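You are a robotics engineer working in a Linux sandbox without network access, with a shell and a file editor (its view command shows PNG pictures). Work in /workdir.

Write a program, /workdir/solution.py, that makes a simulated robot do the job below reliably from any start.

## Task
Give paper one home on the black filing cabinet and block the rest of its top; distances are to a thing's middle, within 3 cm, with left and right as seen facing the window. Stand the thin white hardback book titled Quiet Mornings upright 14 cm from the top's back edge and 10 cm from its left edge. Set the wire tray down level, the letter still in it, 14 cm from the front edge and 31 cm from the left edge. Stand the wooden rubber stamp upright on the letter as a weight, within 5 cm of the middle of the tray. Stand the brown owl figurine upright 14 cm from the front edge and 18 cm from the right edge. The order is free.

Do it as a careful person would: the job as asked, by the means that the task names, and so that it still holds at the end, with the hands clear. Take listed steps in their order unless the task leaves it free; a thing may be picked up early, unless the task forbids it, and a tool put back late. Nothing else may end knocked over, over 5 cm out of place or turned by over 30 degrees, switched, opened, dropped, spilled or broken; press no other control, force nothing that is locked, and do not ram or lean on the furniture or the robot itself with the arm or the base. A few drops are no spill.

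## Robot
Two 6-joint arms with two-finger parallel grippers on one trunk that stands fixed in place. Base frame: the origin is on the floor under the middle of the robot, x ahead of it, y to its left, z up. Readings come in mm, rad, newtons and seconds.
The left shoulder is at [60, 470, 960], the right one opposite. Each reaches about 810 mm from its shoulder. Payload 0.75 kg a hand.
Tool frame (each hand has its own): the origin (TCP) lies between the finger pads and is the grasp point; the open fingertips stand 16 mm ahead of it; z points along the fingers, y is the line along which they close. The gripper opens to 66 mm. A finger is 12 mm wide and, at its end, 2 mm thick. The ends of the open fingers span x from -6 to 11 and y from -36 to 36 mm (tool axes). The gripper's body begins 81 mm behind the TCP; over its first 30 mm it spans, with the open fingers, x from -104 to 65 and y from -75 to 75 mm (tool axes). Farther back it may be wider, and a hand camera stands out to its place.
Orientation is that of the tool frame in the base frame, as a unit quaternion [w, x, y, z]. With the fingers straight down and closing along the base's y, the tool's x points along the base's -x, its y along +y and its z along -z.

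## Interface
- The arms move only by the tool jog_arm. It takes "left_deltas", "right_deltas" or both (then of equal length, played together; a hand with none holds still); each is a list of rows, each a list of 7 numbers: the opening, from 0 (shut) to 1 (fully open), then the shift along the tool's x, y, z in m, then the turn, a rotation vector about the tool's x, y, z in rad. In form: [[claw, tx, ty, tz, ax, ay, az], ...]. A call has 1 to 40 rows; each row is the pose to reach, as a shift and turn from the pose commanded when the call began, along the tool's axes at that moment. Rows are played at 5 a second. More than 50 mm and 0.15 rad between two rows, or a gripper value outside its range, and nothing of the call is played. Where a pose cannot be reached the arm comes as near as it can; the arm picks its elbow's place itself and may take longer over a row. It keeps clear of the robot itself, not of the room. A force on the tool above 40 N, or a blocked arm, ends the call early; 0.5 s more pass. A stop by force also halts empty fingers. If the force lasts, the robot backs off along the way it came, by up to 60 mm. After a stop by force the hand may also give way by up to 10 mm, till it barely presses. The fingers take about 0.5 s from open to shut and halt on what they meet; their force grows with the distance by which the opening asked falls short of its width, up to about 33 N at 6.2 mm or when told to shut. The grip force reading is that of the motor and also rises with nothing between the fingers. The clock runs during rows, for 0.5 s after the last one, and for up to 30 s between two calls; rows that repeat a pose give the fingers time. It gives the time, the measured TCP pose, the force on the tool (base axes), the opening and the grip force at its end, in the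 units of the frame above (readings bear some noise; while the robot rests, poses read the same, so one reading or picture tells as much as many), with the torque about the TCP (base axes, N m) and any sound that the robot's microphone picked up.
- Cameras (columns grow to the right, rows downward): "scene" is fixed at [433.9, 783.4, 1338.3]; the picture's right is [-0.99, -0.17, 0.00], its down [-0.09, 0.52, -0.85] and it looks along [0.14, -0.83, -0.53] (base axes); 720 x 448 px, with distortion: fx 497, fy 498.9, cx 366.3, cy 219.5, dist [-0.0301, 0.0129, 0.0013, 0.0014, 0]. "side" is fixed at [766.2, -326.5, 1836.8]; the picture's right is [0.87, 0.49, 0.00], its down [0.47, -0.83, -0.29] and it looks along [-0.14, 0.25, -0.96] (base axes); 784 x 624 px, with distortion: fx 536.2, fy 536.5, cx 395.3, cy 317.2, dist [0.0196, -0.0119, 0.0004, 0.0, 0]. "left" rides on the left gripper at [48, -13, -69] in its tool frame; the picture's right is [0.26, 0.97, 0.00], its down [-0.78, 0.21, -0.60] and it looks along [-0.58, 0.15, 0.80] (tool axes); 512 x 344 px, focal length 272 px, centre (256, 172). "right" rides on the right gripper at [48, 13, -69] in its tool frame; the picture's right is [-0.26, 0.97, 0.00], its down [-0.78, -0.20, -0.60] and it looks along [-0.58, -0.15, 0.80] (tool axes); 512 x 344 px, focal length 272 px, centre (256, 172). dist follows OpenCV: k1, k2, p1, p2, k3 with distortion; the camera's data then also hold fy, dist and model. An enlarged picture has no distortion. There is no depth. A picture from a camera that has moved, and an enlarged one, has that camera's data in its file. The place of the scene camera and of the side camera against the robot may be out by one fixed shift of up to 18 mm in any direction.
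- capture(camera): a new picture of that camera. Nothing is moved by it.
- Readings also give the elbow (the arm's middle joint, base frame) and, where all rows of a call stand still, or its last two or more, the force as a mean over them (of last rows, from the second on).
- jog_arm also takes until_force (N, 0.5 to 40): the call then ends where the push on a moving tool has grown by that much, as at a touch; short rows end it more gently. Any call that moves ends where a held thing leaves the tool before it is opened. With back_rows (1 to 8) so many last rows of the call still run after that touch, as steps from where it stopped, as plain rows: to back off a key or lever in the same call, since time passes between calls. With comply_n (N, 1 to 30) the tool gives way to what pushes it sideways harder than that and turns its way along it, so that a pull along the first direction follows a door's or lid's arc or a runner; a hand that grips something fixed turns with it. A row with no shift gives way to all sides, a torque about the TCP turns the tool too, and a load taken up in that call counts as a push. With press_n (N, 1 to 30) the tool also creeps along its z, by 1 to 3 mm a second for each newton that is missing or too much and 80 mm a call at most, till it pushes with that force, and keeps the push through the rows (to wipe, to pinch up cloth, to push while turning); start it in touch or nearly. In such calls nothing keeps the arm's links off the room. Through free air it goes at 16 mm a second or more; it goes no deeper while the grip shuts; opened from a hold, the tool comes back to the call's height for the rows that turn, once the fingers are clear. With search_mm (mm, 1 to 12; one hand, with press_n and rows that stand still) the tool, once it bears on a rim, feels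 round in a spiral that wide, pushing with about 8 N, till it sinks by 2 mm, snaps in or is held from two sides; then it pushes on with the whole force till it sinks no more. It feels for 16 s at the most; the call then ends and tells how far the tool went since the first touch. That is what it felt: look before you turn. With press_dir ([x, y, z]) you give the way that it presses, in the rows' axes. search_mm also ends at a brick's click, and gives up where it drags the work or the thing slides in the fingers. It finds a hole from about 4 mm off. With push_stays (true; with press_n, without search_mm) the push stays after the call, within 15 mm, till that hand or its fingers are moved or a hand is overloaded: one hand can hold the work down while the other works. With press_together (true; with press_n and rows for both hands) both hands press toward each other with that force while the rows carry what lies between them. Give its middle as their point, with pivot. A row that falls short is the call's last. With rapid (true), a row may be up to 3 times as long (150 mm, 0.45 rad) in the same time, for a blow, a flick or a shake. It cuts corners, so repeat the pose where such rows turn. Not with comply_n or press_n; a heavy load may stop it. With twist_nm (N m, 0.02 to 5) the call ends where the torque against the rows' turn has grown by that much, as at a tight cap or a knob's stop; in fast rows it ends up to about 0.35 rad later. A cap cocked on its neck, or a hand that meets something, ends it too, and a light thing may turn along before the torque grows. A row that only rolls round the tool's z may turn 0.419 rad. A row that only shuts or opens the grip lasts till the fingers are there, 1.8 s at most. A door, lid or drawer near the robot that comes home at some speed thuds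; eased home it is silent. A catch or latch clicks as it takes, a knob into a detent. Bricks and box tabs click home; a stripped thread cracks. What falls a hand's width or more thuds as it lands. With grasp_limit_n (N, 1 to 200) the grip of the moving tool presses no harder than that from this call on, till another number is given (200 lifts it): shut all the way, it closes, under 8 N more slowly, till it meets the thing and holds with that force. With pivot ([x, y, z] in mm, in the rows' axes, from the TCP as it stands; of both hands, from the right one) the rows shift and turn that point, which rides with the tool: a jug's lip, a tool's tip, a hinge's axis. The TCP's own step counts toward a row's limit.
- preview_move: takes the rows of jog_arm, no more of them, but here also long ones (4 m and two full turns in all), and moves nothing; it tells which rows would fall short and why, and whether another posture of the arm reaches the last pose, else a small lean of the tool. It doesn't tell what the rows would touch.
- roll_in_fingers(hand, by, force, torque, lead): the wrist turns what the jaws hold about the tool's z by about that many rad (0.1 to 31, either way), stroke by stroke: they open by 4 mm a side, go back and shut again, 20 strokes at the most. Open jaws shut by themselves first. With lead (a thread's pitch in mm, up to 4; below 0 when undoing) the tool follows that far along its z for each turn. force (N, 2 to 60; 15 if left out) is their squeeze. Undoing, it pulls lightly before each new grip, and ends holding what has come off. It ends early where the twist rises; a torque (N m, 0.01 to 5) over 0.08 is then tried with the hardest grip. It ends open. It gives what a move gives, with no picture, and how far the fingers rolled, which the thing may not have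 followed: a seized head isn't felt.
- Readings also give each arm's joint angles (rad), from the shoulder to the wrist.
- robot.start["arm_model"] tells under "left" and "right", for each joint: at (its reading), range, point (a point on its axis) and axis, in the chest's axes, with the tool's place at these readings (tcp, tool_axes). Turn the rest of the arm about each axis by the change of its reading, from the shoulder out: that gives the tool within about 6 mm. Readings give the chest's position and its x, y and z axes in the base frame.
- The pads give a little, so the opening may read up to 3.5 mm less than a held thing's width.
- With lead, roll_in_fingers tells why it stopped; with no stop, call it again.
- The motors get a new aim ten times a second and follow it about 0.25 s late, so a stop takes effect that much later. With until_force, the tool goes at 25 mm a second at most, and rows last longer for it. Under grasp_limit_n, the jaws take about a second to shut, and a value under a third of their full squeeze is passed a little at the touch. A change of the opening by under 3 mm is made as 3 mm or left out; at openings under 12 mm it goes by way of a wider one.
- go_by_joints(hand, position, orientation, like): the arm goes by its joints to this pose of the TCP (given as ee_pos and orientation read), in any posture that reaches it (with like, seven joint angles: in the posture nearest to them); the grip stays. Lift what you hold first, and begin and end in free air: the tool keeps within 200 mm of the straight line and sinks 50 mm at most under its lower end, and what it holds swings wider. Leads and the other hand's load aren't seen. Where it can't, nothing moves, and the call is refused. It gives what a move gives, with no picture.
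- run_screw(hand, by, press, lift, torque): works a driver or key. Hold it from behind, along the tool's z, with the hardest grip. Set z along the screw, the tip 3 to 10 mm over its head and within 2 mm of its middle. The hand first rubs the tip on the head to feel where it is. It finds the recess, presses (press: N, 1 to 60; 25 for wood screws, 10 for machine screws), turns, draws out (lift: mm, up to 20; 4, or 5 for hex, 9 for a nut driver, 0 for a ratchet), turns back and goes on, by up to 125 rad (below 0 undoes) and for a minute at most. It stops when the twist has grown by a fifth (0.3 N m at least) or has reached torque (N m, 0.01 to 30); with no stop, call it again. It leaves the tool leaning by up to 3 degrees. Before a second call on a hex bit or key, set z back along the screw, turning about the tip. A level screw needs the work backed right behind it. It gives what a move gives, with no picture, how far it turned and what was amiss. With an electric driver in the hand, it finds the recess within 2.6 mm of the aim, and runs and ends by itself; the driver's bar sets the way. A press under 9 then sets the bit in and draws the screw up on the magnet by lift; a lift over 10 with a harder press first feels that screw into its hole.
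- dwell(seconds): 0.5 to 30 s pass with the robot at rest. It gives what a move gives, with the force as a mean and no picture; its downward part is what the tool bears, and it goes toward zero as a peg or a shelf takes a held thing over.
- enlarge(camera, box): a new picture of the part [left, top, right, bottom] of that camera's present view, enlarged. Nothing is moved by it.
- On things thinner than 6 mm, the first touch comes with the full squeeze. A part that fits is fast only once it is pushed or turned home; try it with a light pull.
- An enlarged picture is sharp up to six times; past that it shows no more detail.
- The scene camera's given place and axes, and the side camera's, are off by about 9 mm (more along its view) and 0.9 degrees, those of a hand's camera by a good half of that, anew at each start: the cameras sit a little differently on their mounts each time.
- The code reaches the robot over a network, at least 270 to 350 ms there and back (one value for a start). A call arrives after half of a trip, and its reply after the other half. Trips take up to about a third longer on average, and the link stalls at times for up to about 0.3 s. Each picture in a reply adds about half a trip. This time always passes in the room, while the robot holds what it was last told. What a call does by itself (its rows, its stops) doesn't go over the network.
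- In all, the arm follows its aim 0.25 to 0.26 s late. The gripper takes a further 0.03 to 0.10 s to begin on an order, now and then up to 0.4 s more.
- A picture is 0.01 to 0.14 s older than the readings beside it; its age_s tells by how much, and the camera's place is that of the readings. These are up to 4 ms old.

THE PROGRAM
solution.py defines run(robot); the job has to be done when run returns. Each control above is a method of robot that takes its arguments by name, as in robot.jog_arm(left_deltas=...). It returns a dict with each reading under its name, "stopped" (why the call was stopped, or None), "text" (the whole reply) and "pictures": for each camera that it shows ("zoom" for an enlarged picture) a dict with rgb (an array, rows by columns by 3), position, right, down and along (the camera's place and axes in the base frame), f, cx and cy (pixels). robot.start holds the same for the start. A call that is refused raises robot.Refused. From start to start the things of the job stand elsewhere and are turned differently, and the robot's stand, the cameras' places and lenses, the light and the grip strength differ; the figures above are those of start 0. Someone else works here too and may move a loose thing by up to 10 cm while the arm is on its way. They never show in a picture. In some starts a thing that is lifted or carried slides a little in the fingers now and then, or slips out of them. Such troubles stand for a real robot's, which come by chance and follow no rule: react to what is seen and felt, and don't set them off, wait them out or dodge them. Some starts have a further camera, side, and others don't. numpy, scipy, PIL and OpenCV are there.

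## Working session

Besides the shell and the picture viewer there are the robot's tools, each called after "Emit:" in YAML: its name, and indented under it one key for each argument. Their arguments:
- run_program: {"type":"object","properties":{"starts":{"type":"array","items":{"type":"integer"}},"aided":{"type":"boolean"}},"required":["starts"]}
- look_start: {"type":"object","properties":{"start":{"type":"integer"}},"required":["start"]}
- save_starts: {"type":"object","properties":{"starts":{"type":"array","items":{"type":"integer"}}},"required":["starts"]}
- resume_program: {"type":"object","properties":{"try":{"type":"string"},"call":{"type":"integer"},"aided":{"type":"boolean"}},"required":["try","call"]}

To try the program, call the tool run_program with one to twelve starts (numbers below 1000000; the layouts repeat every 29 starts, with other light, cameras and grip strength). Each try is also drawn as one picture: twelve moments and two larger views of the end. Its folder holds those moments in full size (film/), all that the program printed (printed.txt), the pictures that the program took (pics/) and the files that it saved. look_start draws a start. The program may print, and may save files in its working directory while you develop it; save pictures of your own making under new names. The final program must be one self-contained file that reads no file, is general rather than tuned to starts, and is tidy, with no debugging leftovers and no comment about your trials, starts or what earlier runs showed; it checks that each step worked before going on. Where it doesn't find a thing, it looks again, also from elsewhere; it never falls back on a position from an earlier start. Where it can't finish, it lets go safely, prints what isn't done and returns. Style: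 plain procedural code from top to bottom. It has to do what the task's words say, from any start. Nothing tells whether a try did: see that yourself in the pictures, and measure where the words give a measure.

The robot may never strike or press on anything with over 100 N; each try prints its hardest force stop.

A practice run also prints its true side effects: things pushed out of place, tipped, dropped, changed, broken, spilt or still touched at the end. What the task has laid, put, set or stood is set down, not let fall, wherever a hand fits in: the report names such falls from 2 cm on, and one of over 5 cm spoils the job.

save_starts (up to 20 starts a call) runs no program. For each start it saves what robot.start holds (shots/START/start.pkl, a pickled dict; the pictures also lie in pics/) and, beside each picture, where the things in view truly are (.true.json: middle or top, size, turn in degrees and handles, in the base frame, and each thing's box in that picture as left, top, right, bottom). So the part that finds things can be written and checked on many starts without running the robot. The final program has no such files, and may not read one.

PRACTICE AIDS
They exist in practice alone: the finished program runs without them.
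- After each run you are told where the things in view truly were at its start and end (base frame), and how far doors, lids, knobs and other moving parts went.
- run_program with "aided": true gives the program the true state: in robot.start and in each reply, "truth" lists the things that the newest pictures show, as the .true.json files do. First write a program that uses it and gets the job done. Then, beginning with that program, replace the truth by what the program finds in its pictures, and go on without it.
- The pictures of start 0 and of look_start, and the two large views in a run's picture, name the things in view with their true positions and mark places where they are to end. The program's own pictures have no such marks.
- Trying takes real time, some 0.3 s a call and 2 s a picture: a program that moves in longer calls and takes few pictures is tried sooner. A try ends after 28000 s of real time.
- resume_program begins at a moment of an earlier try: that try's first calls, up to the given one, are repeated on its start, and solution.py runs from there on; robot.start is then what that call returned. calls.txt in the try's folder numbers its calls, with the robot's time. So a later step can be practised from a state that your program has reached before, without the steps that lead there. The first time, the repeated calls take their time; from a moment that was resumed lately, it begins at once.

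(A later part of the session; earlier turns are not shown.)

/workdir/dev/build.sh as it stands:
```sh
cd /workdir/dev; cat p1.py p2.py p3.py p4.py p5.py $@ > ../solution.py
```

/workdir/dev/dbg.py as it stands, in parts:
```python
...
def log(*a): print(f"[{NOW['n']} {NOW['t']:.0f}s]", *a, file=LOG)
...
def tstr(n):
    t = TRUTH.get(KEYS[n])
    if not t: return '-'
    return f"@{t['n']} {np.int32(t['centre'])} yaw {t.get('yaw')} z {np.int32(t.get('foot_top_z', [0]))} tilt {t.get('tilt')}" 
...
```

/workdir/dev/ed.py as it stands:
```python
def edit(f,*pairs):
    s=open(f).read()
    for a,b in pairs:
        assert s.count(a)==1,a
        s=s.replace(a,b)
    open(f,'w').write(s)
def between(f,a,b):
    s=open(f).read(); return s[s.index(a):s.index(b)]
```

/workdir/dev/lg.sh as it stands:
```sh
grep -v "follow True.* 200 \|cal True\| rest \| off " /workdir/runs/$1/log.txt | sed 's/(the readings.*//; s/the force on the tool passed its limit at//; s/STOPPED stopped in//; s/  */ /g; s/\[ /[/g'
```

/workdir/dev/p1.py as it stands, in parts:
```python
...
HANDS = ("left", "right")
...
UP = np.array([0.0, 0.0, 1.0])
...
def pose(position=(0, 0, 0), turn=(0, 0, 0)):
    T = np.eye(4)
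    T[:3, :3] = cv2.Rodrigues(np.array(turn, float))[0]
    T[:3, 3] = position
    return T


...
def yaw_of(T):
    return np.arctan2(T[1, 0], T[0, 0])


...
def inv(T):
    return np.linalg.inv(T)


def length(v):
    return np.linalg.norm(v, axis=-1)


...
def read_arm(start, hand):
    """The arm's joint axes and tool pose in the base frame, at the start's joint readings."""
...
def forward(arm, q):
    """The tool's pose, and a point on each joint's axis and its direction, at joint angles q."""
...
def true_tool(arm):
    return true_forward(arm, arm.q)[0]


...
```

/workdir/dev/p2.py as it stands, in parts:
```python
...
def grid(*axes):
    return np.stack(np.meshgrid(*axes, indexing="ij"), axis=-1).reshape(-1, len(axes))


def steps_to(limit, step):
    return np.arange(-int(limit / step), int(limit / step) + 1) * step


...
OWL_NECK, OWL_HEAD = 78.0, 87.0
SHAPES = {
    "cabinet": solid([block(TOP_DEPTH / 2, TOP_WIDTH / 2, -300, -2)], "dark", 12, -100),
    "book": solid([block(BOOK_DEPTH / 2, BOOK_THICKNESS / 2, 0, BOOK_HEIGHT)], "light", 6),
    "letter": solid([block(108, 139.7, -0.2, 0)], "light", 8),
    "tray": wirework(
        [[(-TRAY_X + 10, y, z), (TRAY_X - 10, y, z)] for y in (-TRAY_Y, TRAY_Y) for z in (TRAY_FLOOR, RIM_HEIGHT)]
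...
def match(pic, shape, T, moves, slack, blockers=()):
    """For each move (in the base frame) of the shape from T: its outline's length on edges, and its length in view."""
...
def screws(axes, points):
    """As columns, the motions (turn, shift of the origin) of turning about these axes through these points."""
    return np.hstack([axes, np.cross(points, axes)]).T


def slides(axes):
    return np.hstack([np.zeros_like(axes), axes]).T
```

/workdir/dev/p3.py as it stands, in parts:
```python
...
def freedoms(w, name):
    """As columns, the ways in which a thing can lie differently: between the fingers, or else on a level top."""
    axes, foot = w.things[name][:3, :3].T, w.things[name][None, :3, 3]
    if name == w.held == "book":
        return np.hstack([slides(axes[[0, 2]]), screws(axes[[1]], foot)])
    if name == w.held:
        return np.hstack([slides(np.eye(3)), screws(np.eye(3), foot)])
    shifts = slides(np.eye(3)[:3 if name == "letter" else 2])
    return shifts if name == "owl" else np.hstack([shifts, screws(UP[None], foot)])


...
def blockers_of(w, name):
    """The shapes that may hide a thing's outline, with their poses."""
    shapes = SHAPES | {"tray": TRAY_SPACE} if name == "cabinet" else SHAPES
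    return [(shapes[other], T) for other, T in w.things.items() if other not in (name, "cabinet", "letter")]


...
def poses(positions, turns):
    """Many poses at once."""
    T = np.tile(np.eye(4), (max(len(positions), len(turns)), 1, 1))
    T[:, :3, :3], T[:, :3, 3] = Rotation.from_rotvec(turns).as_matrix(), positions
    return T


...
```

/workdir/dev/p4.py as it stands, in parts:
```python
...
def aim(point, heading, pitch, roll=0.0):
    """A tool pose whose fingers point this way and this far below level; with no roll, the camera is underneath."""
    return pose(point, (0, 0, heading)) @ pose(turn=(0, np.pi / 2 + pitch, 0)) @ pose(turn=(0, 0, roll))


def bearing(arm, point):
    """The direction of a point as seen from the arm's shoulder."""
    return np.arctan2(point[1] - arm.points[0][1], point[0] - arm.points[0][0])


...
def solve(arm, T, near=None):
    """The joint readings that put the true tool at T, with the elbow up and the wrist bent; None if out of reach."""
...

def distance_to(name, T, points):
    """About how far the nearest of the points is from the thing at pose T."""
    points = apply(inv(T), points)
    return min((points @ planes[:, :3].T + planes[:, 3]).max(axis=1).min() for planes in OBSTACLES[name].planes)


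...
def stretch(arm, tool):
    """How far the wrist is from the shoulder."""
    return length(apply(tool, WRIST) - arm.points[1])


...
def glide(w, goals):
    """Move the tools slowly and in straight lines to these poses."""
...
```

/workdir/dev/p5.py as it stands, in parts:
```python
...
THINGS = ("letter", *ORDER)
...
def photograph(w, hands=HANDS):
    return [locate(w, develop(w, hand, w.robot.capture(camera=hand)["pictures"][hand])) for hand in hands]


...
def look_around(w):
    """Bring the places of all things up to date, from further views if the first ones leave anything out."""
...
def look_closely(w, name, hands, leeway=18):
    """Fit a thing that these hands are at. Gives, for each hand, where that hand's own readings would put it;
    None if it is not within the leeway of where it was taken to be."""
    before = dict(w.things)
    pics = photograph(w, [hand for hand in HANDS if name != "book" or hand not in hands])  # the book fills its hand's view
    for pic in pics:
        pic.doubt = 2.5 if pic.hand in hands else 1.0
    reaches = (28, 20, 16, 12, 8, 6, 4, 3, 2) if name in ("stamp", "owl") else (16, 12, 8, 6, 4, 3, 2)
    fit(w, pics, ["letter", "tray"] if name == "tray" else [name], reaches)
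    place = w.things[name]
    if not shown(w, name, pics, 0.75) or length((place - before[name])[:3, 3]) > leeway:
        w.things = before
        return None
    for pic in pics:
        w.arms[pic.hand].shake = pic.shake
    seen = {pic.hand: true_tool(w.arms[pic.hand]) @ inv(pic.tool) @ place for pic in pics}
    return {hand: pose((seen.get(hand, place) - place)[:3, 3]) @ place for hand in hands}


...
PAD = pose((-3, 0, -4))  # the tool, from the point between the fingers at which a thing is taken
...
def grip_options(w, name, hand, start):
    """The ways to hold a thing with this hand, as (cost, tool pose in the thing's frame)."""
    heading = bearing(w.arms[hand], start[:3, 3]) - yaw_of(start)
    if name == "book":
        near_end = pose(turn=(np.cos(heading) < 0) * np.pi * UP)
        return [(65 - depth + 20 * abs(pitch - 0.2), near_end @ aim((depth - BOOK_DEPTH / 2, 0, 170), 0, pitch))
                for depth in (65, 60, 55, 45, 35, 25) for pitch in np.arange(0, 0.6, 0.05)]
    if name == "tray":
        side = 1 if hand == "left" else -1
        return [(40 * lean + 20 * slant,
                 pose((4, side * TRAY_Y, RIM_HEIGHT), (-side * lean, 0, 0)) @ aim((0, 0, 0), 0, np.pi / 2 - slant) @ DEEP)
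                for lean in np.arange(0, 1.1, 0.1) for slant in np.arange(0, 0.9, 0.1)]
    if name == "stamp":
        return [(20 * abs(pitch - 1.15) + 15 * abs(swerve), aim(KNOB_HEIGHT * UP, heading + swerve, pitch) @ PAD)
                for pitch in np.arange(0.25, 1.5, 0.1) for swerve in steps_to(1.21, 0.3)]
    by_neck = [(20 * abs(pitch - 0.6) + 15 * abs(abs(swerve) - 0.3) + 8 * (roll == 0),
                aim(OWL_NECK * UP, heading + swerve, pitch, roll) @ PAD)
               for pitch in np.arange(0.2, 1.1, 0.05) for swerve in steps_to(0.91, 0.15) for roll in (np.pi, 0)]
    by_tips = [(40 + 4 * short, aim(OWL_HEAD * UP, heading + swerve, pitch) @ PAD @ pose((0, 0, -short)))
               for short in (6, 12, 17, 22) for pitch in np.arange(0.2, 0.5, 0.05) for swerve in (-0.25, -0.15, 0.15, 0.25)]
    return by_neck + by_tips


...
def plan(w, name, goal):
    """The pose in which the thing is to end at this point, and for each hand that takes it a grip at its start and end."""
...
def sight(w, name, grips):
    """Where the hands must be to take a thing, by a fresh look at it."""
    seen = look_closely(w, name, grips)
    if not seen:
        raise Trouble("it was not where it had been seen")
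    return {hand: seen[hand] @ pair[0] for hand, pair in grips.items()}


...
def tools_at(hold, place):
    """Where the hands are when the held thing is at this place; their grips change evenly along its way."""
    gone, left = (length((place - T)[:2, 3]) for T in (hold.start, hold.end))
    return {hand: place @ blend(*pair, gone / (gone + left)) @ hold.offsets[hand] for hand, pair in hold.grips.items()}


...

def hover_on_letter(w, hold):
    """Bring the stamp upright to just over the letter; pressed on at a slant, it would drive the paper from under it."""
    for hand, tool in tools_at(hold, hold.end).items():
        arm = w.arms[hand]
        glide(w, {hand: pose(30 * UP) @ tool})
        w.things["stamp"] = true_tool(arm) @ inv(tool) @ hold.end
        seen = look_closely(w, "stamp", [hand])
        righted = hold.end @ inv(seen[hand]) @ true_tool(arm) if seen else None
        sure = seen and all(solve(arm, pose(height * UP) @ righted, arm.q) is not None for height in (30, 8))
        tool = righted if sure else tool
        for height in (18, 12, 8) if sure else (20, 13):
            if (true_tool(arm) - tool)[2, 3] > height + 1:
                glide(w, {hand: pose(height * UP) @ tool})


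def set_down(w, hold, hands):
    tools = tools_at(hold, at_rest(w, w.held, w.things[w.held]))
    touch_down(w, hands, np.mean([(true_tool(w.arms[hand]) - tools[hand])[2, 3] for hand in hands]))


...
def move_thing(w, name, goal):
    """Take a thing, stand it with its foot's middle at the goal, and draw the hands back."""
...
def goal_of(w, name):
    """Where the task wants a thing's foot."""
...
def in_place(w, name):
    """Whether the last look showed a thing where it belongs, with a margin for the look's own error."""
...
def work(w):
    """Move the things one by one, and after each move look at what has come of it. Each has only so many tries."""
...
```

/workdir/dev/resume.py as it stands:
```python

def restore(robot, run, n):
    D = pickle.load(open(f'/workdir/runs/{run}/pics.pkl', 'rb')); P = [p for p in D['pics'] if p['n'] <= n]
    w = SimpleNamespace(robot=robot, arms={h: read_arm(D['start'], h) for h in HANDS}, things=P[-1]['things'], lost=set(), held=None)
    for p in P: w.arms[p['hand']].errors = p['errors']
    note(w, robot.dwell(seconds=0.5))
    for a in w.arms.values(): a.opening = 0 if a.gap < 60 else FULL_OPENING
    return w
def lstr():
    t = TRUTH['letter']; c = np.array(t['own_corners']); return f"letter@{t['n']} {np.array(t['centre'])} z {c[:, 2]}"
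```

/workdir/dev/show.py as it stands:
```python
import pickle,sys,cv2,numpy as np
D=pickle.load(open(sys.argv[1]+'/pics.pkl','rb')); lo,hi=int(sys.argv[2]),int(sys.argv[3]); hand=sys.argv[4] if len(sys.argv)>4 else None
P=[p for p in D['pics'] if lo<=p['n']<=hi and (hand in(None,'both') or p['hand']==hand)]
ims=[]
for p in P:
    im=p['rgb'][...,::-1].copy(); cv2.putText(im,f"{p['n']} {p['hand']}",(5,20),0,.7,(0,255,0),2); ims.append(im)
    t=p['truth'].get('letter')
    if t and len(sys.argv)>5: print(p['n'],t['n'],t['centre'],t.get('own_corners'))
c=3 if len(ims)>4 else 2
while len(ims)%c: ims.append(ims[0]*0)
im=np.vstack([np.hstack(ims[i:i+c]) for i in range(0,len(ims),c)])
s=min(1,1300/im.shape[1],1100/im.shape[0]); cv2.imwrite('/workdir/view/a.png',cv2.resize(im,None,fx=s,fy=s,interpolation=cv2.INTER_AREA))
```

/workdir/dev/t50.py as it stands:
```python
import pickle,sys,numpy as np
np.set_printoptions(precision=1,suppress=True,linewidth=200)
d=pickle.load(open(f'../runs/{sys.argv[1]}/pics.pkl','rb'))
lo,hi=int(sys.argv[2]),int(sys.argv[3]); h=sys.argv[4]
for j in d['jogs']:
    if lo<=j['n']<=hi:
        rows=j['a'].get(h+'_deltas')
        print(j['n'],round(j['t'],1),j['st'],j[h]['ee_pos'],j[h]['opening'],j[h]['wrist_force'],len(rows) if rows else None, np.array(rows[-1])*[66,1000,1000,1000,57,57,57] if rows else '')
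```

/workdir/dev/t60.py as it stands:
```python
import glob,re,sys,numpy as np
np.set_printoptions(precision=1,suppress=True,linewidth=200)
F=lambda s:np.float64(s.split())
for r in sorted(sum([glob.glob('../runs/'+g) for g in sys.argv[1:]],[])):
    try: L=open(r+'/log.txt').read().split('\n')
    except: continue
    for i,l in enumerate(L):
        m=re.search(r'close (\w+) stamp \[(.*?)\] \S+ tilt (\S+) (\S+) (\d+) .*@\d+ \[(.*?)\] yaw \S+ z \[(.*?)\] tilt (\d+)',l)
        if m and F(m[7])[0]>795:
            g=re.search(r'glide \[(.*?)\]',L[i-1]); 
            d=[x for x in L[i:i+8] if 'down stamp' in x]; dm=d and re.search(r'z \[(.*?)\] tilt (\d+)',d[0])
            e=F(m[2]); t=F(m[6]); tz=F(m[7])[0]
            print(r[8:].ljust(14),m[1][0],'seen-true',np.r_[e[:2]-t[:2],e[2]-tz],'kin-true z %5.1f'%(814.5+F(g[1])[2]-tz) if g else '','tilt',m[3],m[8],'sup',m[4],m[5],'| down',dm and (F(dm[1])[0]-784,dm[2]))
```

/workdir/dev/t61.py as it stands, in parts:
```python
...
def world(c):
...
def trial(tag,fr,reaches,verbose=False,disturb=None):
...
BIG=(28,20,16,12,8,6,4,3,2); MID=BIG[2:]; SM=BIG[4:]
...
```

```bash
cd /workdir/dev; cat > t62.py <<'E'
from t61 import *
R=trial('upright big',upright,BIG)
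s,k=R[:,0],R[:,2]; d=s-k
for tag,e in (('min',k+np.minimum(d,0)),('half',k+np.minimum(d,d/2)),('avg',k+d/2)): print(tag,e.mean().round(1),e.std().round(1),e.min().round(1),e.max().round(1))
# as if it had slid down by 8 mm in the fingers
R=trial('slid 8',upright,BIG,disturb=lambda T:pose(8*UP)@T)
E
python t62.py
python - <<'E'
from ed import edit, between
edit('p3.py',('''    if name == w.held:
        return np.hstack([slides(np.eye(3)), screws(np.eye(3), foot)])
''','''    if name == w.held:  # it hangs from its knob, so it stays upright
        return np.hstack([slides(UP[None]), screws(UP[None], foot)])
'''))
edit('p5.py',(between('p5.py','def hover_on_letter','def set_down'),'''def hover_on_letter(w, hold):
    """Bring the stamp to just over the letter; pressed on, it would drive the paper from under it."""
    for hand, tool in tools_at(hold, hold.end).items():
        arm = w.arms[hand]
        glide(w, {hand: pose(30 * UP) @ tool})
        w.things["stamp"] = hanging = true_tool(arm) @ inv(tool) @ hold.end
        seen = look_closely(w, "stamp", [hand])
        slid = (hanging - seen[hand])[2, 3] if seen else 3.0
        for height in np.array([18, 13, 9]) + max(slid, slid / 2):  # where look and readings differ, stay on the high side
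            if (true_tool(arm) - tool)[2, 3] > height + 1:
                glide(w, {hand: pose(height * UP) @ tool})


'''))
E
grep -n "w.held" p?.py; sh build.sh dbg.py
```

```text
upright big            seen  0.3 sd 1.9 [-3.5  4.3] | world  0.4 sd 2.0 [-6.8  4.7] | kin -1.5 sd 2.4 [-9.0  6.4] | tilt -1.0 sd 1.0 [-3.9  0.3] | sup [44.4 63.2 83.9]
min -1.8 2.1 -9.0 2.9
half -0.7 1.7 -4.0 2.9
avg -0.6 1.7 -4.0 3.6
slid 8                 seen  3.1 sd 3.8 [-2.8 11.8] | world  3.3 sd 4.1 [-6.8 13.5] | kin -1.5 sd 2.4 [-9.0  6.4] | tilt -1.0 sd 1.0 [-3.9  0.3] | sup [35.2 45.3 73.8]
p3.py:13:    if name == w.held == "book":
p3.py:15:    if name == w.held:  # it hangs from its knob, so it stays upright
p4.py:122:        ends = {hand: spare_shoulder(w.arms[hand], T) if w.held in ("book", "owl") else T for hand, T in goals.items()}
p5.py:251:    w.held = name
p5.py:282:        if not all(grasps(w, hand, w.held) for hand in hold.grips):
p5.py:284:        if w.held == "book":
p5.py:287:        w.things[w.held] = pose(misses.mean(axis=0)) @ place
p5.py:288:        if length(misses[:, :2]).max() < (20 if w.held == "book" else 10) and misses[:, 2].min() > -6:
p5.py:306:    tools = tools_at(hold, at_rest(w, w.held, w.things[w.held]))
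p5.py:312:    places = way(w.held, hold.start, hold.end)
p5.py:321:        hands = [hand for hand in hold.grips if grasps(w, hand, w.held)]
p5.py:322:        if w.held == "tray":  # its wire is too thin to show in the opening, but the robot tells which hand has lost it
p5.py:325:            if w.things[w.held][2, 3] > TOP_HEIGHT + RIM_HEIGHT:  # it may be over the tray's wall
p5.py:327:                w.things[w.held] = places[0]
p5.py:335:    w.held = None
```

Emit:
run_program:
  starts: [1018,1025]
  aided: true

```text
start 1018: the program ran to its end; ended at 600 s after 243 calls; force stops 1, the hardest at 40 N; side effects: none; picture: runs/031_start1018/film.png
truly, at the start (base frame, mm): hardback book middle [683.0, 179.0, 903.0], turned -90.0 degrees; filing cabinet top top [590.0, 5.0, 780.0], turned -90.0 degrees; wire letter tray middle [429.0, -252.0, 818.0], turned -89.0 degrees; rubber stamp middle [569.0, 338.0, 819.0], turned 130.0 degrees; wire letter tray top [429.0, -251.0, 784.0], turned -89.0 degrees; owl figurine middle [783.0, -222.0, 831.0], turned 69.0 degrees; letter middle [426.0, -251.0, 784.0], its own corners [[320.0, -392.0, 784.0], [536.0, -389.0, 784.0], [532.0, -110.0, 785.0], [316.0, -113.0, 784.0]], 100% lying open
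truly, at the end (base frame, mm): hardback book middle [708.0, 298.0, 903.0], turned -70.0 degrees; filing cabinet top top [590.0, 5.0, 780.0], turned -90.0 degrees; wire letter tray middle [485.0, 87.0, 818.0], turned -91.0 degrees; rubber stamp middle [485.0, 90.0, 823.0], turned 146.0 degrees; wire letter tray top [485.0, 88.0, 784.0], turned -91.0 degrees; owl figurine middle [474.0, -210.0, 831.0], turned 58.0 degrees
truly, parts that move: seventh blind slat turns from 0 (shut) to 85 (open) degrees: 0 at the start, 0 to 0 on the way, 0 at the end; eighth blind slat turns from 0 (shut) to 85 (open) degrees: 0 at the start, 0 to 0 on the way, 0 at the end; sixth blind slat turns from 0 (shut) to 85 (open) degrees: 0 at the start, 0 to 0 on the way, 0 at the end; ninth blind slat turns from 0 (shut) to 85 (open) degrees: 0 at the start, 0 to 0 on the way, 0 at the end; fifth blind slat turns from 0 (shut) to 85 (open) degrees: 0 at the start, 0 to 0 on the way, 0 at the end; fourth blind slat turns from 0 (shut) to 85 (open) degrees: 0 at the start, 0 to 0 on the way, 0 at the end; third blind slat turns from 0 (shut) to 85 (open) degrees: 0 at the start, 0 to 0 on the way, 0 at the end; second blind slat turns from 0 (shut) to 85 (open) degrees: 0 at the start, 0 to 0 on the way, 0 at the end
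All is in place.

start 1025: the program ran to its end; ended at 486 s after 202 calls; force stops 0; side effects: none; picture: runs/031_start1025/film.png
truly, at the start (base frame, mm): hardback book middle [733.0, 129.0, 903.0], turned -90.0 degrees; filing cabinet top top [640.0, -45.0, 780.0], turned -90.0 degrees; wire letter tray middle [497.0, -167.0, 818.0], turned -89.0 degrees; rubber stamp middle [442.0, 277.0, 819.0], turned -6.0 degrees; wire letter tray top [497.0, -166.0, 784.0], turned -89.0 degrees; owl figurine middle [782.0, -268.0, 831.0], turned 15.0 degrees; letter middle [494.0, -166.0, 784.0], its own corners [[388.0, -307.0, 784.0], [604.0, -304.0, 784.0], [600.0, -25.0, 785.0], [384.0, -28.0, 784.0]], 100% lying open
truly, at the end (base frame, mm): hardback book middle [759.0, 246.0, 903.0], turned -72.0 degrees; filing cabinet top top [640.0, -45.0, 780.0], turned -90.0 degrees; wire letter tray middle [528.0, 42.0, 818.0], turned -90.0 degrees; rubber stamp middle [524.0, 31.0, 823.0], turned -3.0 degrees; wire letter tray top [528.0, 43.0, 784.0], turned -90.0 degrees; owl figurine middle [525.0, -260.0, 831.0], turned 24.0 degrees
truly, parts that move: sixth blind slat turns from 0 (shut) to 85 (open) degrees: 0 at the start, 0 to 0 on the way, 0 at the end; fifth blind slat turns from 0 (shut) to 85 (open) degrees: 0 at the start, 0 to 0 on the way, 0 at the end; seventh blind slat turns from 0 (shut) to 85 (open) degrees: 0 at the start, 0 to 0 on the way, 0 at the end; fourth blind slat turns from 0 (shut) to 85 (open) degrees: 0 at the start, 0 to 0 on the way, 0 at the end; eighth blind slat turns from 0 (shut) to 85 (open) degrees: 0 at the start, 0 to 0 on the way, 0 at the end; third blind slat turns from 0 (shut)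 to 85 (open) degrees: 0 at the start, 0 to 0 on the way, 0 at the end; second blind slat turns from 0 (shut) to 85 (open) degrees: 0 at the start, 0 to 0 on the way, 0 at the end; first blind slat turns from 0 (shut) to 85 (open) degrees: 0 at the start, 0 to 0 on the way, 0 at the end
All is in place.
```

```bash
cd /workdir/dev; cp clean_v1.py ../solution.py; python t60.py '031_*'| sed 's/np.float64//'; cat > t62.py <<'E'
from t61 import *
for r in ((40,)+BIG,(40,34)+BIG,(50,40,34)+BIG):
    for d in (0,8): trial(f'{r[:2]} {d}',upright,r,disturb=lambda T:pose(d*UP)@T)
E
python t62.py; awk '$1>150{printf "%s:%s:%s ", $1,$2,substr($4,1,1)}' ../runs/029_start1025/calls.txt; echo; grep "plan owl" ../runs/031_start1025/log.txt
```

```text
031_start1018  T seen-true [2.4 4.2 1.9] kin-true z  -0.5 tilt 0.0 0 sup 0.83 415 | down ((9.0), '1')
031_start1025  T seen-true [-3.  1.  4.] kin-true z   0.0 tilt 0.6 5 sup 0.74 439 | down ((7.0), '5')
(40, 28) 0             seen  0.6 sd 1.9 [-3.0  4.8] | world  0.8 sd 2.3 [-8.3  5.8] | kin -1.5 sd 2.4 [-9.0  6.4] | tilt -1.0 sd 1.0 [-3.9  0.3] | sup [45.  58.5 81.9]
(40, 28) 8             seen  2.9 sd 3.5 [-2.8 11.7] | world  3.0 sd 3.9 [-8.3 12.7] | kin -1.5 sd 2.4 [-9.0  6.4] | tilt -1.0 sd 1.0 [-3.9  0.3] | sup [40.4 46.3 72.7]
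(40, 34) 0             seen  1.0 sd 2.3 [-3.0  7.3] | world  1.1 sd 2.6 [-8.3  7.9] | kin -1.5 sd 2.4 [-9.0  6.4] | tilt -1.0 sd 1.0 [-3.9  0.3] | sup [45.4 57.5 81.5]
(40, 34) 8             seen  2.8 sd 3.6 [-2.8 12.2] | world  2.9 sd 3.9 [-8.2 12.7] | kin -1.5 sd 2.4 [-9.0  6.4] | tilt -1.0 sd 1.0 [-3.9  0.3] | sup [38.9 46.2 74.5]
(50, 40) 0             seen  1.5 sd 2.6 [-3.2  7.2] | world  1.6 sd 3.0 [-8.2  8.2] | kin -1.5 sd 2.4 [-9.0  6.4] | tilt -1.0 sd 1.0 [-3.9  0.3] | sup [43.4 52.9 80.8]
(50, 40) 8             seen  2.6 sd 3.7 [-2.8 12.6] | world  2.6 sd 3.8 [-8.3 12.7] | kin -1.5 sd 2.4 [-9.0  6.4] | tilt -1.0 sd 1.0 [-3.9  0.3] | sup [35.6 46.5 74.5]
151:397.1:c 152:397.6:c 153:401.6:j 154:402.2:c 155:402.7:c 156:406.2:j 157:406.6:c 158:407.1:c 159:411.6:j 160:412.0:c 161:412.5:c 162:430.5:j 163:435.8:j 164:436.1:c 165:436.6:c 166:439.3:j 167:441.6:j 168:443.9:j 169:446.1:j 170:448.4:j 171:450.1:j 172:454.7:j 173:458.8:j 174:460.2:j 175:469.6:j 176:474.7:j 177:475.0:c 178:475.5:c 179:479.3:j 180:479.6:c 181:480.1:c 182:483.6:j 183:484.0:c 184:484.5:c 185:489.1:j 186:489.5:c 187:490.0:c 188:506.9:j 189:512.1:j 190:512.5:c 191:513.0:c 192:515.4:j 193:517.0:j 194:521.7:j 195:525.8:j 196:527.2:j 197:536.6:j 198:541.8:j 199:542.1:c 200:542.6:c 201:546.7:j 202:547.0:c 203:547.5:c 204:551.2:j 205:551.5:c 206:552.0:c 207:556.6:j 208:556.9:c 209:557.5:c 210:574.3:j 211:579.5:j 212:579.9:c 213:580.4:c 214:582.9:j 215:584.7:j 216:589.3:j 217:593.4:j 218:594.9:j 219:604.2:j 220:609.3:j 221:609.6:c 222:610.1:c 223:613.9:j 224:614.2:c 225:614.7:c 226:618.4:j 227:618.7:c 228:619.2:c 229:623.8:j 230:624.1:c 231:624.6:c 232:641.4:j 233:646.7:j 234:647.0:c 235:647.5:c 236:650.2:j 237:651.9:j 238:656.5:j 239:660.6:j 240:662.0:j 241:671.7:j 242:676.7:j 243:677.1:c 244:677.6:c 245:681.3:j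 246:681.7:c 247:682.2:c 248:685.7:j 249:686.0:c 250:686.6:c 251:691.1:j 252:691.5:c 253:692.0:c 
[155 367s] plan owl [ 523.3 -257.5  780. ] {'right': [0.97, -0.02, -0.25]}
```

```bash
cd /workdir/dev; cat > t63.py <<'E'
import pickle,sys,numpy as np
exec(''.join(open(f'p{k}.py').read() for k in range(1,6)))
np.set_printoptions(precision=2,suppress=True,linewidth=200)
D=pickle.load(open('../runs/031_start1025/pics.pkl','rb')); P=D['pics']
w=SimpleNamespace(arms={h:read_arm(D['start'],h) for h in HANDS},things=dict(P[-1]['things']),lost=set(),held=None)
for p in P: w.arms[p['hand']].errors=p['errors']; w.arms[p['hand']].q=p['q']
a=w.arms['right']
if __name__=='__main__':
    print(a.points,a.limits,length(np.diff(a.points,axis=0)),a.errors)
    for e in np.arange(-0.4,0.8,0.1):
        q=np.array([0,1,e,0,0.3,0]); t,pp,_=forward(a,q); print('%.1f %.1f'%(e,length(pp[4]-pp[1])),end=' | ')
    print()
    for r in range(770,830,5):
        b=np.arctan2(138,793); w.things['owl']=pose((60+r*np.cos(b),-470+r*np.sin(b),780))
        try:
            end,g=plan(w,'owl',goal_of(w,'owl')); T=w.things['owl']@g['right'][0]; q=solve(a,T)
            print(r,T[:3,3]-w.things['owl'][:3,3],T[:3,2],q,'%.1f'%stretch(a,T))
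        except Trouble as e: print(r,e)
E
python t63.py
cat > t62.py <<'E'
import t61
from t61 import *
fit0=fit
for slack in (7,11,15):
  def fit2(w,pics,free,reaches):
    T=w.things['stamp']; moves=pose(T[:3,3])@poses(*np.hsplit(grid([0],[0],np.arange(-18,6,1.),[0],[0],steps_to(.12,.04)),2))@pose(-T[:3,3])
    on,iv=sum(match(p,SHAPES['stamp'],T,moves,slack,blockers_of(w,'stamp')) for p in pics)
    w.things['stamp']=moves[(on/np.sqrt(iv+100)).argmax()]@T
    fit0(w,pics,free,reaches)
  t61.fit=fit2
  for d in (0,8): trial(f'{slack} {d}',upright,MID,disturb=lambda T:pose(d*UP)@T)
E
python t62.py
```

```text
[[  60.2 -470.   912. ]
 [  60.2 -470.   960.1]
 [ 150.2 -354.6 1228.7]
 [ 273.  -197.3 1214.7]
 [ 334.4 -118.7 1207.7]
 [ 333.5 -119.6 1103. ]] [[-3.05  3.05]
 [-1.82  1.22]
 [ 0.03  3.11]
 [-3.05  3.05]
 [-1.83  2.2 ]
 [-3.05  3.05]] [ 48.1  305.88 200.05  99.98 104.71] [-0.01 -0.    0.    0.05  0.02 -0.04  0.   -0.    0.    0.01 -0.   -0.01  3.55  3.82  2.13  0.   -0.    0.64 -1.26 -3.6 ]
-0.4 579.2 | -0.3 587.4 | -0.2 594.1 | -0.1 599.3 | -0.0 603.0 | 0.1 605.2 | 0.2 605.9 | 0.3 605.1 | 0.4 602.8 | 0.5 598.9 | 0.6 593.6 | 0.7 586.8 | 0.8 578.5 | 
770 [-3.32 -0.07 81.73] [ 0.98  0.02 -0.2 ] [ 0.24  1.16  0.83 -2.41  0.27  2.47] 576.5
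775 [-3.32 -0.07 81.73] [ 0.98  0.02 -0.2 ] [ 0.24  1.19  0.77 -2.34  0.25  2.39] 581.4
780 [-3.13 -0.07 81.9 ] [ 0.97  0.02 -0.25] None 587.9
785 [-9.2  -0.21 91.93] [ 0.98  0.02 -0.2 ] None 584.7
790 [-15.08  -0.34  93.12] [ 0.98  0.02 -0.2 ] None 583.8
795 [-15.08  -0.34  93.12] [ 0.98  0.02 -0.2 ] None 588.8
800 [-19.98  -0.45  94.11] [ 0.98  0.02 -0.2 ] None 588.9
805 [-24.88  -0.56  95.11] [ 0.98  0.02 -0.2 ] [ 0.24  1.21  0.68 -2.09  0.21  2.13] 589.1
810 no hand can reach it
815 no hand can reach it
820 no hand can reach it
825 no hand can reach it
7 0                    seen  0.2 sd 2.1 [-4.5  4.3] | world  0.2 sd 1.8 [-4.1  3.5] | kin -1.5 sd 2.4 [-9.0  6.4] | tilt -1.0 sd 1.0 [-3.9  0.3] | sup [45.4 64.6 82.9]
7 8                    seen  1.1 sd 3.0 [-4.4 10.6] | world  1.0 sd 2.8 [-4.2  9.4] | kin -1.5 sd 2.4 [-9.0  6.4] | tilt -1.0 sd 1.0 [-3.9  0.3] | sup [35.  52.5 80.1]
11 0                   seen  0.3 sd 2.2 [-4.5  6.3] | world  0.4 sd 2.1 [-4.1  8.7] | kin -1.5 sd 2.4 [-9.0  6.4] | tilt -1.0 sd 1.0 [-3.9  0.3] | sup [46.3 63.5 83.7]
11 8                   seen  0.6 sd 2.5 [-4.4  6.6] | world  0.6 sd 2.2 [-4.2  8.7] | kin -1.5 sd 2.4 [-9.0  6.4] | tilt -1.0 sd 1.0 [-3.9  0.3] | sup [49.7 57.6 81.9]
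15 0                   seen  0.3 sd 2.2 [-4.4  6.3] | world  0.4 sd 2.1 [-4.2  8.7] | kin -1.5 sd 2.4 [-9.0  6.4] | tilt -1.0 sd 1.0 [-3.9  0.3] | sup [46.3 63.7 83.7]
15 8                   seen  0.5 sd 2.4 [-4.4  6.1] | world  0.4 sd 1.9 [-4.2  4.9] | kin -1.5 sd 2.4 [-9.0  6.4] | tilt -1.0 sd 1.0 [-3.9  0.3] | sup [43.9 59.8 82.5]
```

```bash
cd /workdir/dev; python - <<'E'
from ed import edit, between
edit('p4.py',('''def distance_to(name, T, points):''','''def within_reach(arm, T):
    """The pose T, drawn back along the fingers by the little that it may lie beyond the arm's reach."""
    for back in range(9):
        if solve(arm, T @ pose((0, 0, 1 - back)), arm.q) is not None:
            return T @ pose((0, 0, -back))
    return T


def distance_to(name, T, points):'''))
edit('p5.py',('''    return {hand: seen[hand] @ pair[0] for hand, pair in grips.items()}''','''    return {hand: within_reach(w.arms[hand], seen[hand] @ pair[0]) for hand, pair in grips.items()}'''),
('''    reaches = (28, 20, 16, 12, 8, 6, 4, 3, 2) if name''','''    if name == w.held == "stamp":  # so near the camera, a short slide is a long way in the picture
        drops = poses(np.outer(np.arange(-16, 5), UP), np.zeros((1, 3)))
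        on_edge, in_view = sum(match(pic, SHAPES[name], before[name], drops, 11) for pic in pics)
        w.things[name] = drops[np.argmax(on_edge / np.sqrt(in_view + 100))] @ before[name]
    reaches = (28, 20, 16, 12, 8, 6, 4, 3, 2) if name'''))
E
cat > t62.py <<'E'
import t61
from t61 import *
for d in (0,5,8,12):
    R=[]
    for c in C:
        w,pics,t=world(c); hand=min(HANDS,key=lambda h:w.arms[h].gap); t61.photograph=lambda w,h:pics
        w.things['stamp']=hanging=pose(d*UP)@w.things['stamp']
        seen=look_closely(w,'stamp',[hand]); slid=(hanging-seen[hand])[2,3] if seen else 3
        R.append((9-(hanging[2,3]-max(slid,slid/2)-(t['centre'][2]-39)),bool(seen)))
    R=np.array(R); print(d,'release height',np.percentile(R[:,0],[0,3,10,50,90,100]),'unseen',(R[:,1]==0).sum())
E
python t62.py
cat > e12.py <<'E'
def _run(robot):
    w = restore(robot, '031_start1025', 155)
    look_around(w); work(w)
    print([n for n in THINGS if not in_place(w, n)])
E
sh build.sh dbg.py resume.py e12.py
```

```text
0 release height [ 6.1  6.4  7.1 10.1 12.3 13.2] unseen 0
5 release height [ 4.   4.9  5.9  8.9 11.5 12.5] unseen 1
8 release height [ 2.8  4.8  5.3  8.8 11.4 13.2] unseen 3
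12 release height [-6.4  1.1  5.   8.6 11.4 13.2] unseen 4
```

Emit:
resume_program:
  try: "029_start1025"
  call: 161
  aided: true

```text
start 1025: the program ran to its end; ended at 611 s after 90 calls; force stops 0; side effects: none; picture: runs/032_start1025/film.png
truly, at the start (base frame, mm): hardback book middle [733.0, 129.0, 903.0], turned -90.0 degrees; filing cabinet top top [640.0, -45.0, 780.0], turned -90.0 degrees; wire letter tray middle [497.0, -167.0, 818.0], turned -89.0 degrees; rubber stamp middle [442.0, 277.0, 819.0], turned -6.0 degrees; wire letter tray top [497.0, -166.0, 784.0], turned -89.0 degrees; owl figurine middle [782.0, -268.0, 831.0], turned 15.0 degrees; letter middle [494.0, -166.0, 784.0], its own corners [[388.0, -307.0, 784.0], [604.0, -304.0, 784.0], [600.0, -25.0, 785.0], [384.0, -28.0, 784.0]], 100% lying open
truly, at the end (base frame, mm): hardback book middle [755.0, 251.0, 903.0], turned -71.0 degrees; filing cabinet top top [640.0, -45.0, 780.0], turned -90.0 degrees; wire letter tray middle [528.0, 43.0, 818.0], turned -90.0 degrees; rubber stamp middle [530.0, 45.0, 823.0], turned 0.0 degrees; wire letter tray top [527.0, 44.0, 784.0], turned -90.0 degrees; owl figurine middle [868.0, -335.0, 831.0], turned 28.0 degrees
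truly, parts that move: sixth blind slat turns from 0 (shut) to 85 (open) degrees: 0 at the start, 0 to 0 on the way, 0 at the end; fifth blind slat turns from 0 (shut) to 85 (open) degrees: 0 at the start, 0 to 0 on the way, 0 at the end; seventh blind slat turns from 0 (shut) to 85 (open) degrees: 0 at the start, 0 to 0 on the way, 0 at the end; fourth blind slat turns from 0 (shut) to 85 (open) degrees: 0 at the start, 0 to 0 on the way, 0 at the end; eighth blind slat turns from 0 (shut) to 85 (open) degrees: 0 at the start, 0 to 0 on the way, 0 at the end; third blind slat turns from 0 (shut) to 85 (open) degrees: 0 at the start, 0 to 0 on the way, 0 at the end; second blind slat turns from 0 (shut) to 85 (open) degrees: 0 at the start, 0 to 0 on the way, 0 at the end; first blind slat turns from 0 (shut) to 85 (open) degrees: 0 at the start, 0 to 0 on the way, 0 at the end
The owl: the fingers did not shut on it.
The owl: no hand can reach it.
The owl: no hand can reach it.
The owl: no hand can reach it.
The owl: no hand can reach it.
['owl']
```

```bash
cd /workdir/dev; cp clean_v1.py ../solution.py
sh lg.sh 032_start1025 | head -30; python t50.py 032_start1025 12 32 right; python show.py ../runs/032_start1025 14 26 both
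```

```text
[13 431s] plan owl [523.3 -257.5 780. ] {'right': [0.98, 0.02, -0.2]}
[17 455s] close True owl [853.4 -333.4 780. ] 0.0 tilt 0.0 0.82 339 [-1.7 -1.6 0.3] [1.7 -1.7 -2.4] @17 [853 -332 831] yaw 15.0 z [780 882] tilt 0
[18 459s] glide [-0.1 0.4 -0.5]
[19 463s] glide [-0.1 0.9 -1.5]
[21 463s] close True owl [853.1 -333.9 780. ] 0.0 tilt 0.0 0.55 346 [-2. -1.6 0.1] [-3.1 -0.9 -3. ] @21 [853 -332 831] yaw 15.0 z [780 882] tilt 0
[22 466s] glide [-0.3 -0.2 -3. ]
[25 470s] down owl r [826. -332.5 869. ] gap 0.0 F [11 0 -8] @25 [867 -335 832] yaw 28.0 z [780 884] tilt 2
[28 480s] glide [0.5 -0.2 4.6]
[29 481s] PRINT The owl: the fingers did not shut on it.
[42 510s] PRINT The owl: no hand can reach it.
[54 535s] PRINT The owl: no hand can reach it.
[66 560s] PRINT The owl: no hand can reach it.
[78 585s] PRINT The owl: no hand can reach it.
[90 610s] PRINT ['owl']
14 449.9 None [728.7, -372.9, 1077.5] 66.1 [1.8, 1.9, 4.6] 40 [ 66.  -85.1 193.4 310.6  13.3  54.  119.2]
15 455.1 None [740.9, -314.1, 882.8] 66.1 [2.5, 1.9, 3.8] 22 [ 66.   79.6 186.6   5.2 -23.4   0.2  47. ]
18 458.6 None [739.6, -317.7, 890.3] 66.1 [20.5, 5.9, -9.4] 7 [ 66.  -39.6  -3.4  -8.    0.2  -3.4  -0.3]
19 462.7 None [823.5, -316.1, 873.2] 66.1 [-13.8, 2.3, 12.5] 16 [66.  27.4 -3.5 89.5  0.3  1.7  0.1]
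22 466.1 None [822.5, -319.0, 866.7] 66.1 [-0.3, 0.2, 5.3] 6 [66.   8.3 -3.7 -0.8  0.1  0.2 -0.7]
23 467.8 None [822.3, -318.8, 866.3] 66.1 [2.7, -0.2, -4.1] 4 [ 66.  -20.1   3.1  -2.   -0.3  -1.5   0.3]
24 470.5 None [822.4, -317.7, 867.4] 0.0 [11.9, -0.3, -8.8] 6 [0. 0. 0. 0. 0. 0. 0.]
26 472.7 None [822.3, -317.7, 867.4] 0.0 [10.4, -0.8, -6.8] 4 [ 0. -0. -0. -0.  0.  0. -0.]
27 475.5 None [822.3, -318.5, 866.8] 30.4 [2.8, -0.2, -2.0] 10 [30.  0.  0.  0.  0.  0.  0.]
28 479.6 None [738.9, -319.9, 886.7] 30.4 [22.2, 6.1, -7.8] 16 [ 30.  -11.1   5.  -88.1  -0.5  -0.7   0.3]
29 481.2 None [738.3, -319.6, 887.7] 66.1 [22.0, 4.5, -8.4] 3 [66.  0.  0.  0.  0.  0.  0.]
30 490.7 None [622.8, -350.6, 1171.4] 66.1 [7.0, 1.3, -4.9] 40 [  66.  -251.   -23.6 -170.    -4.8   26.1 -125.1]
31 495.5 None [533.4, -291.3, 1235.1] 66.1 [9.2, 3.4, 1.1] 20 [  66.   -15.1  -35.4 -116.1   15.9  -18.5  -52. ]
```

View /workdir/view/a.png

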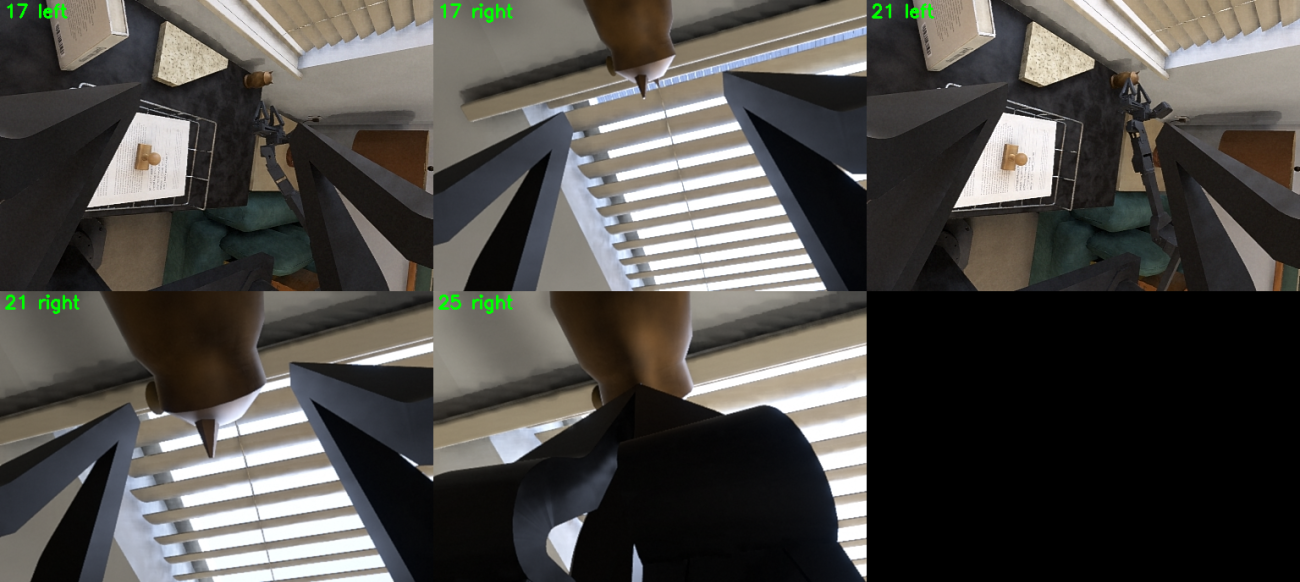

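```bash
cd /workdir/dev; python - <<'E'
from ed import edit, between
edit('p5.py',(between('p5.py','    by_tips = [','    return by_neck + by_tips'),'''    by_tips = [(40 + 4 * short, aim(OWL_HEAD * UP, heading + swerve, pitch) @ PAD @ pose((0, 0, -short)))
               for short in (6, 10, 13, 16, 18) for pitch in np.arange(0.16, 0.4, 0.02)
               for swerve in (-0.25, -0.15, -0.08, 0.08, 0.15, 0.25)]
'''))
E
sed -i 's/range(770,830,5)/range(780,812,3)/; s/q=solve(a,T)$/q=solve(a,T,solve(a,T@pose((0,0,-85))))/' t63.py; time python t63.py | tail -11
```

```text
780 [-3.13 -0.07 81.9 ] [ 0.97  0.02 -0.25] [ 0.24  1.21  0.69 -1.95  0.19  2.  ] 587.9
783 [-9.35 -0.87 91.55] [ 0.98  0.09 -0.16] [ 0.22  1.18  0.79 -2.74  0.24  2.76] 579.6
786 [-9.35 -0.87 91.55] [ 0.98  0.09 -0.16] [ 0.22  1.19  0.76 -2.71  0.22  2.73] 582.6
789 [-9.35 -0.87 91.55] [ 0.98  0.09 -0.16] [ 0.22  1.21  0.72 -2.67  0.2   2.69] 585.6
792 [-13.29  -1.23  92.19] [ 0.98  0.09 -0.16] [ 0.22  1.2   0.73 -2.68  0.21  2.7 ] 584.6
795 [-16.24  -1.5   92.67] [ 0.98  0.09 -0.16] [ 0.22  1.2   0.73 -2.68  0.21  2.7 ] 584.6
798 [-19.18  -1.78  93.15] [ 0.98  0.09 -0.16] [ 0.22  1.2   0.73 -2.67  0.21  2.69] 584.6
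801 [-21.15  -1.96  93.47] [ 0.98  0.09 -0.16] [ 0.22  1.21  0.72 -2.66  0.2   2.68] 585.6
804 [-20.73  -1.92  94.73] [ 0.97  0.09 -0.22] [ 0.22  1.22  0.66 -2.21  0.11  2.24] 590.2
807 no hand can reach it
810 no hand can reach it
real	2m1.866s
user	2m0.477s
sys	0m0.064s
```

```bash
cd /workdir/dev; python - <<'E'
from ed import edit, between
edit('p5.py',(between('p5.py','    by_tips = [','    return by_neck + by_tips'),'''    by_tips = [(40 + 4 * short, aim(OWL_HEAD * UP, heading + swerve, pitch) @ PAD @ pose((0, 0, -short)))
               for short in (6, 11, 15, 19) for pitch in np.arange(0.16, 0.4, 0.03) for swerve in (-0.2, -0.08, 0.08, 0.2)]
'''))
E
sh build.sh dbg.py resume.py e12.py
```

```text
(no output)
```

Emit:
resume_program:
  try: "029_start1025"
  call: 161
  aided: true

```text
start 1025: the program ran to its end; ended at 621 s after 91 calls; force stops 0; side effects: none; picture: runs/033_start1025/film.png
truly, at the start (base frame, mm): hardback book middle [733.0, 129.0, 903.0], turned -90.0 degrees; filing cabinet top top [640.0, -45.0, 780.0], turned -90.0 degrees; wire letter tray middle [497.0, -167.0, 818.0], turned -89.0 degrees; rubber stamp middle [442.0, 277.0, 819.0], turned -6.0 degrees; wire letter tray top [497.0, -166.0, 784.0], turned -89.0 degrees; owl figurine middle [782.0, -268.0, 831.0], turned 15.0 degrees; letter middle [494.0, -166.0, 784.0], its own corners [[388.0, -307.0, 784.0], [604.0, -304.0, 784.0], [600.0, -25.0, 785.0], [384.0, -28.0, 784.0]], 100% lying open
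truly, at the end (base frame, mm): hardback book middle [755.0, 251.0, 903.0], turned -71.0 degrees; filing cabinet top top [640.0, -45.0, 780.0], turned -90.0 degrees; wire letter tray middle [528.0, 43.0, 818.0], turned -90.0 degrees; rubber stamp middle [530.0, 45.0, 823.0], turned 0.0 degrees; wire letter tray top [527.0, 44.0, 784.0], turned -90.0 degrees; owl figurine middle [874.0, -319.0, 831.0], turned -37.0 degrees
truly, parts that move: sixth blind slat turns from 0 (shut) to 85 (open) degrees: 0 at the start, 0 to 0 on the way, 0 at the end; fifth blind slat turns from 0 (shut) to 85 (open) degrees: 0 at the start, 0 to 0 on the way, 0 at the end; seventh blind slat turns from 0 (shut) to 85 (open) degrees: 0 at the start, 0 to 0 on the way, 0 at the end; fourth blind slat turns from 0 (shut) to 85 (open) degrees: 0 at the start, 0 to 0 on the way, 0 at the end; eighth blind slat turns from 0 (shut) to 85 (open) degrees: 0 at the start, 0 to 0 on the way, 0 at the end
The owl: the fingers did not shut on it.
The owl: no hand can reach it.
The owl: no hand can reach it.
The owl: no hand can reach it.
The owl: no hand can reach it.
['owl']
```

```bash
cd /workdir/dev; cp clean_v1.py ../solution.py; sh lg.sh 033_start1025 | head -40; python t50.py 033_start1025 15 32 right
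```

```text
[13 431s] plan owl [523.3 -257.5 780. ] {'right': [0.98, 0.09, -0.16]}
[17 459s] close True owl [852.9 -332.7 780. ] 0.0 tilt 0.0 0.98 340 [-1.8 -1.4 0.4] [1.6 -1.2 -2.1] @17 [853 -332 831] yaw 15.0 z [780 882] tilt 0
[18 463s] glide [0. 1.6 0.8]
[19 467s] glide [0.7 0.4 -1.1]
[21 467s] close True owl [853.5 -332.7 780. ] 0.0 tilt 0.0 0.55 343 [-2. -1.6 0.2] [-2.8 -0.1 -1.8] @21 [853 -332 831] yaw 15.0 z [780 882] tilt 0
[22 470s] glide [-0.3 -0.6 -3.9]
[23 472s] glide [-0. -2.6 -1.6]
[26 477s] down owl r [827.5 -333.3 872.4] gap 0.0 F [-4 0 -1] @26 [874 -319 831] yaw -37.0 z [780 882] tilt 0
[29 487s] glide [-0.5 1.1 3.5]
[30 488s] PRINT The owl: the fingers did not shut on it.
[43 518s] PRINT The owl: no hand can reach it.
[55 544s] PRINT The owl: no hand can reach it.
[67 570s] PRINT The owl: no hand can reach it.
[79 594s] PRINT The owl: no hand can reach it.
[91 619s] PRINT ['owl']
15 459.1 None [741.5, -328.0, 875.7] 66.1 [-3.1, -0.2, 4.3] 24 [ 66.  112.7 271.3 -25.6 -32.3   3.7  50. ]
18 462.8 None [739.9, -324.3, 885.9] 66.1 [19.9, 3.9, -9.5] 7 [ 66.  -41.8   5.9  -7.   -0.6  -3.9  -0. ]
19 466.8 None [824.6, -319.2, 870.5] 66.1 [-23.8, 2.8, 9.7] 16 [66.  29.5 -9.6 88.5  0.9  2.  -0.5]
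22 470.1 None [823.3, -320.9, 864.1] 66.1 [11.2, -1.7, -2.3] 6 [66.  -0.7 -1.9 -2.   0.1 -0.2 -0.2]
23 472.2 None [823.3, -322.2, 865.2] 66.1 [2.9, -0.1, -8.5] 6 [ 66.  -30.9   2.8  -2.   -0.   -2.7   0.2]
24 473.9 None [823.5, -321.4, 866.9] 66.1 [9.9, -0.9, -6.3] 4 [66.  15.3  0.4  0.3 -0.1  1.3 -0.2]
25 476.8 None [823.3, -319.2, 867.6] 0.0 [-4.9, -0.1, -1.6] 6 [0. 0. 0. 0. 0. 0. 0.]
27 479.0 None [823.4, -319.2, 868.2] 0.0 [-2.6, 0.2, -2.0] 4 [ 0.  0.  0.  0. -0.  0.  0.]
28 482.5 None [823.4, -318.9, 868.5] 29.5 [1.1, -0.6, -0.4] 10 [30.  0.  0.  0.  0.  0.  0.]
29 486.6 None [739.2, -326.3, 885.4] 29.5 [20.4, 4.8, -10.2] 16 [ 30.  -11.5   5.5 -87.4  -0.8  -1.    0.3]
30 488.2 None [739.1, -324.9, 887.9] 65.5 [16.1, 4.8, -10.0] 3 [66.  0.  0.  0.  0.  0.  0.]
31 497.7 None [634.0, -369.2, 1165.0] 65.5 [1.4, -0.6, -8.3] 40 [  66.  -257.1  -30.9 -151.8    1.7   34.1 -118.2]
32 502.9 None [534.2, -292.2, 1232.4] 65.5 [5.2, 2.1, -4.9] 22 [  66.   -20.1  -40.4 -132.3   17.4  -24.5  -57.1]
```

```bash
cd /workdir/dev; cat > e13.py <<'E'
SNAP = False
SHORT = [0]
_go = grip_options
def grip_options(w, name, hand, start):
    heading = bearing(w.arms[hand], start[:3, 3]) - yaw_of(start)
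    return [(10*abs(pitch-.2), aim(OWL_HEAD * UP, heading + swerve, pitch) @ PAD @ pose((0, 0, -SHORT[0]))) for pitch in (.16, .22, .28, .34) for swerve in (-.2, -.08, .2)]
def _run(robot):
    w = restore(robot, '031_start1025', 155)
    for k, s in enumerate((11, 13, 15, 15, 17, 17, 19, 19)):
        SHORT[0] = s
        photograph(w); t = TRUTH['owl figurine']; w.things['owl'] = pose((*t['centre'][:2], 780))
        goal = np.array([(720, -300, 780), (770, -280, 780)][k % 2], float); r = 'ok'
        try: move_thing(w, 'owl', goal)
        except Trouble as e: r = str(e)[:50]
        photograph(w); t = TRUTH['owl figurine']
        log('RESULT', s, r, tstr('owl'), 'miss', np.array(t['centre'][:2]) - goal[:2])
        if t['tilt'] > 20: break
E
sh build.sh dbg.py resume.py e13.py; grep -n "^155\|^154\|^156" ../runs/031_start1025/calls.txt
```

```text
154:154 367.1 s capture
155:155 367.6 s capture
156:156 384.6 s jog_arm
```

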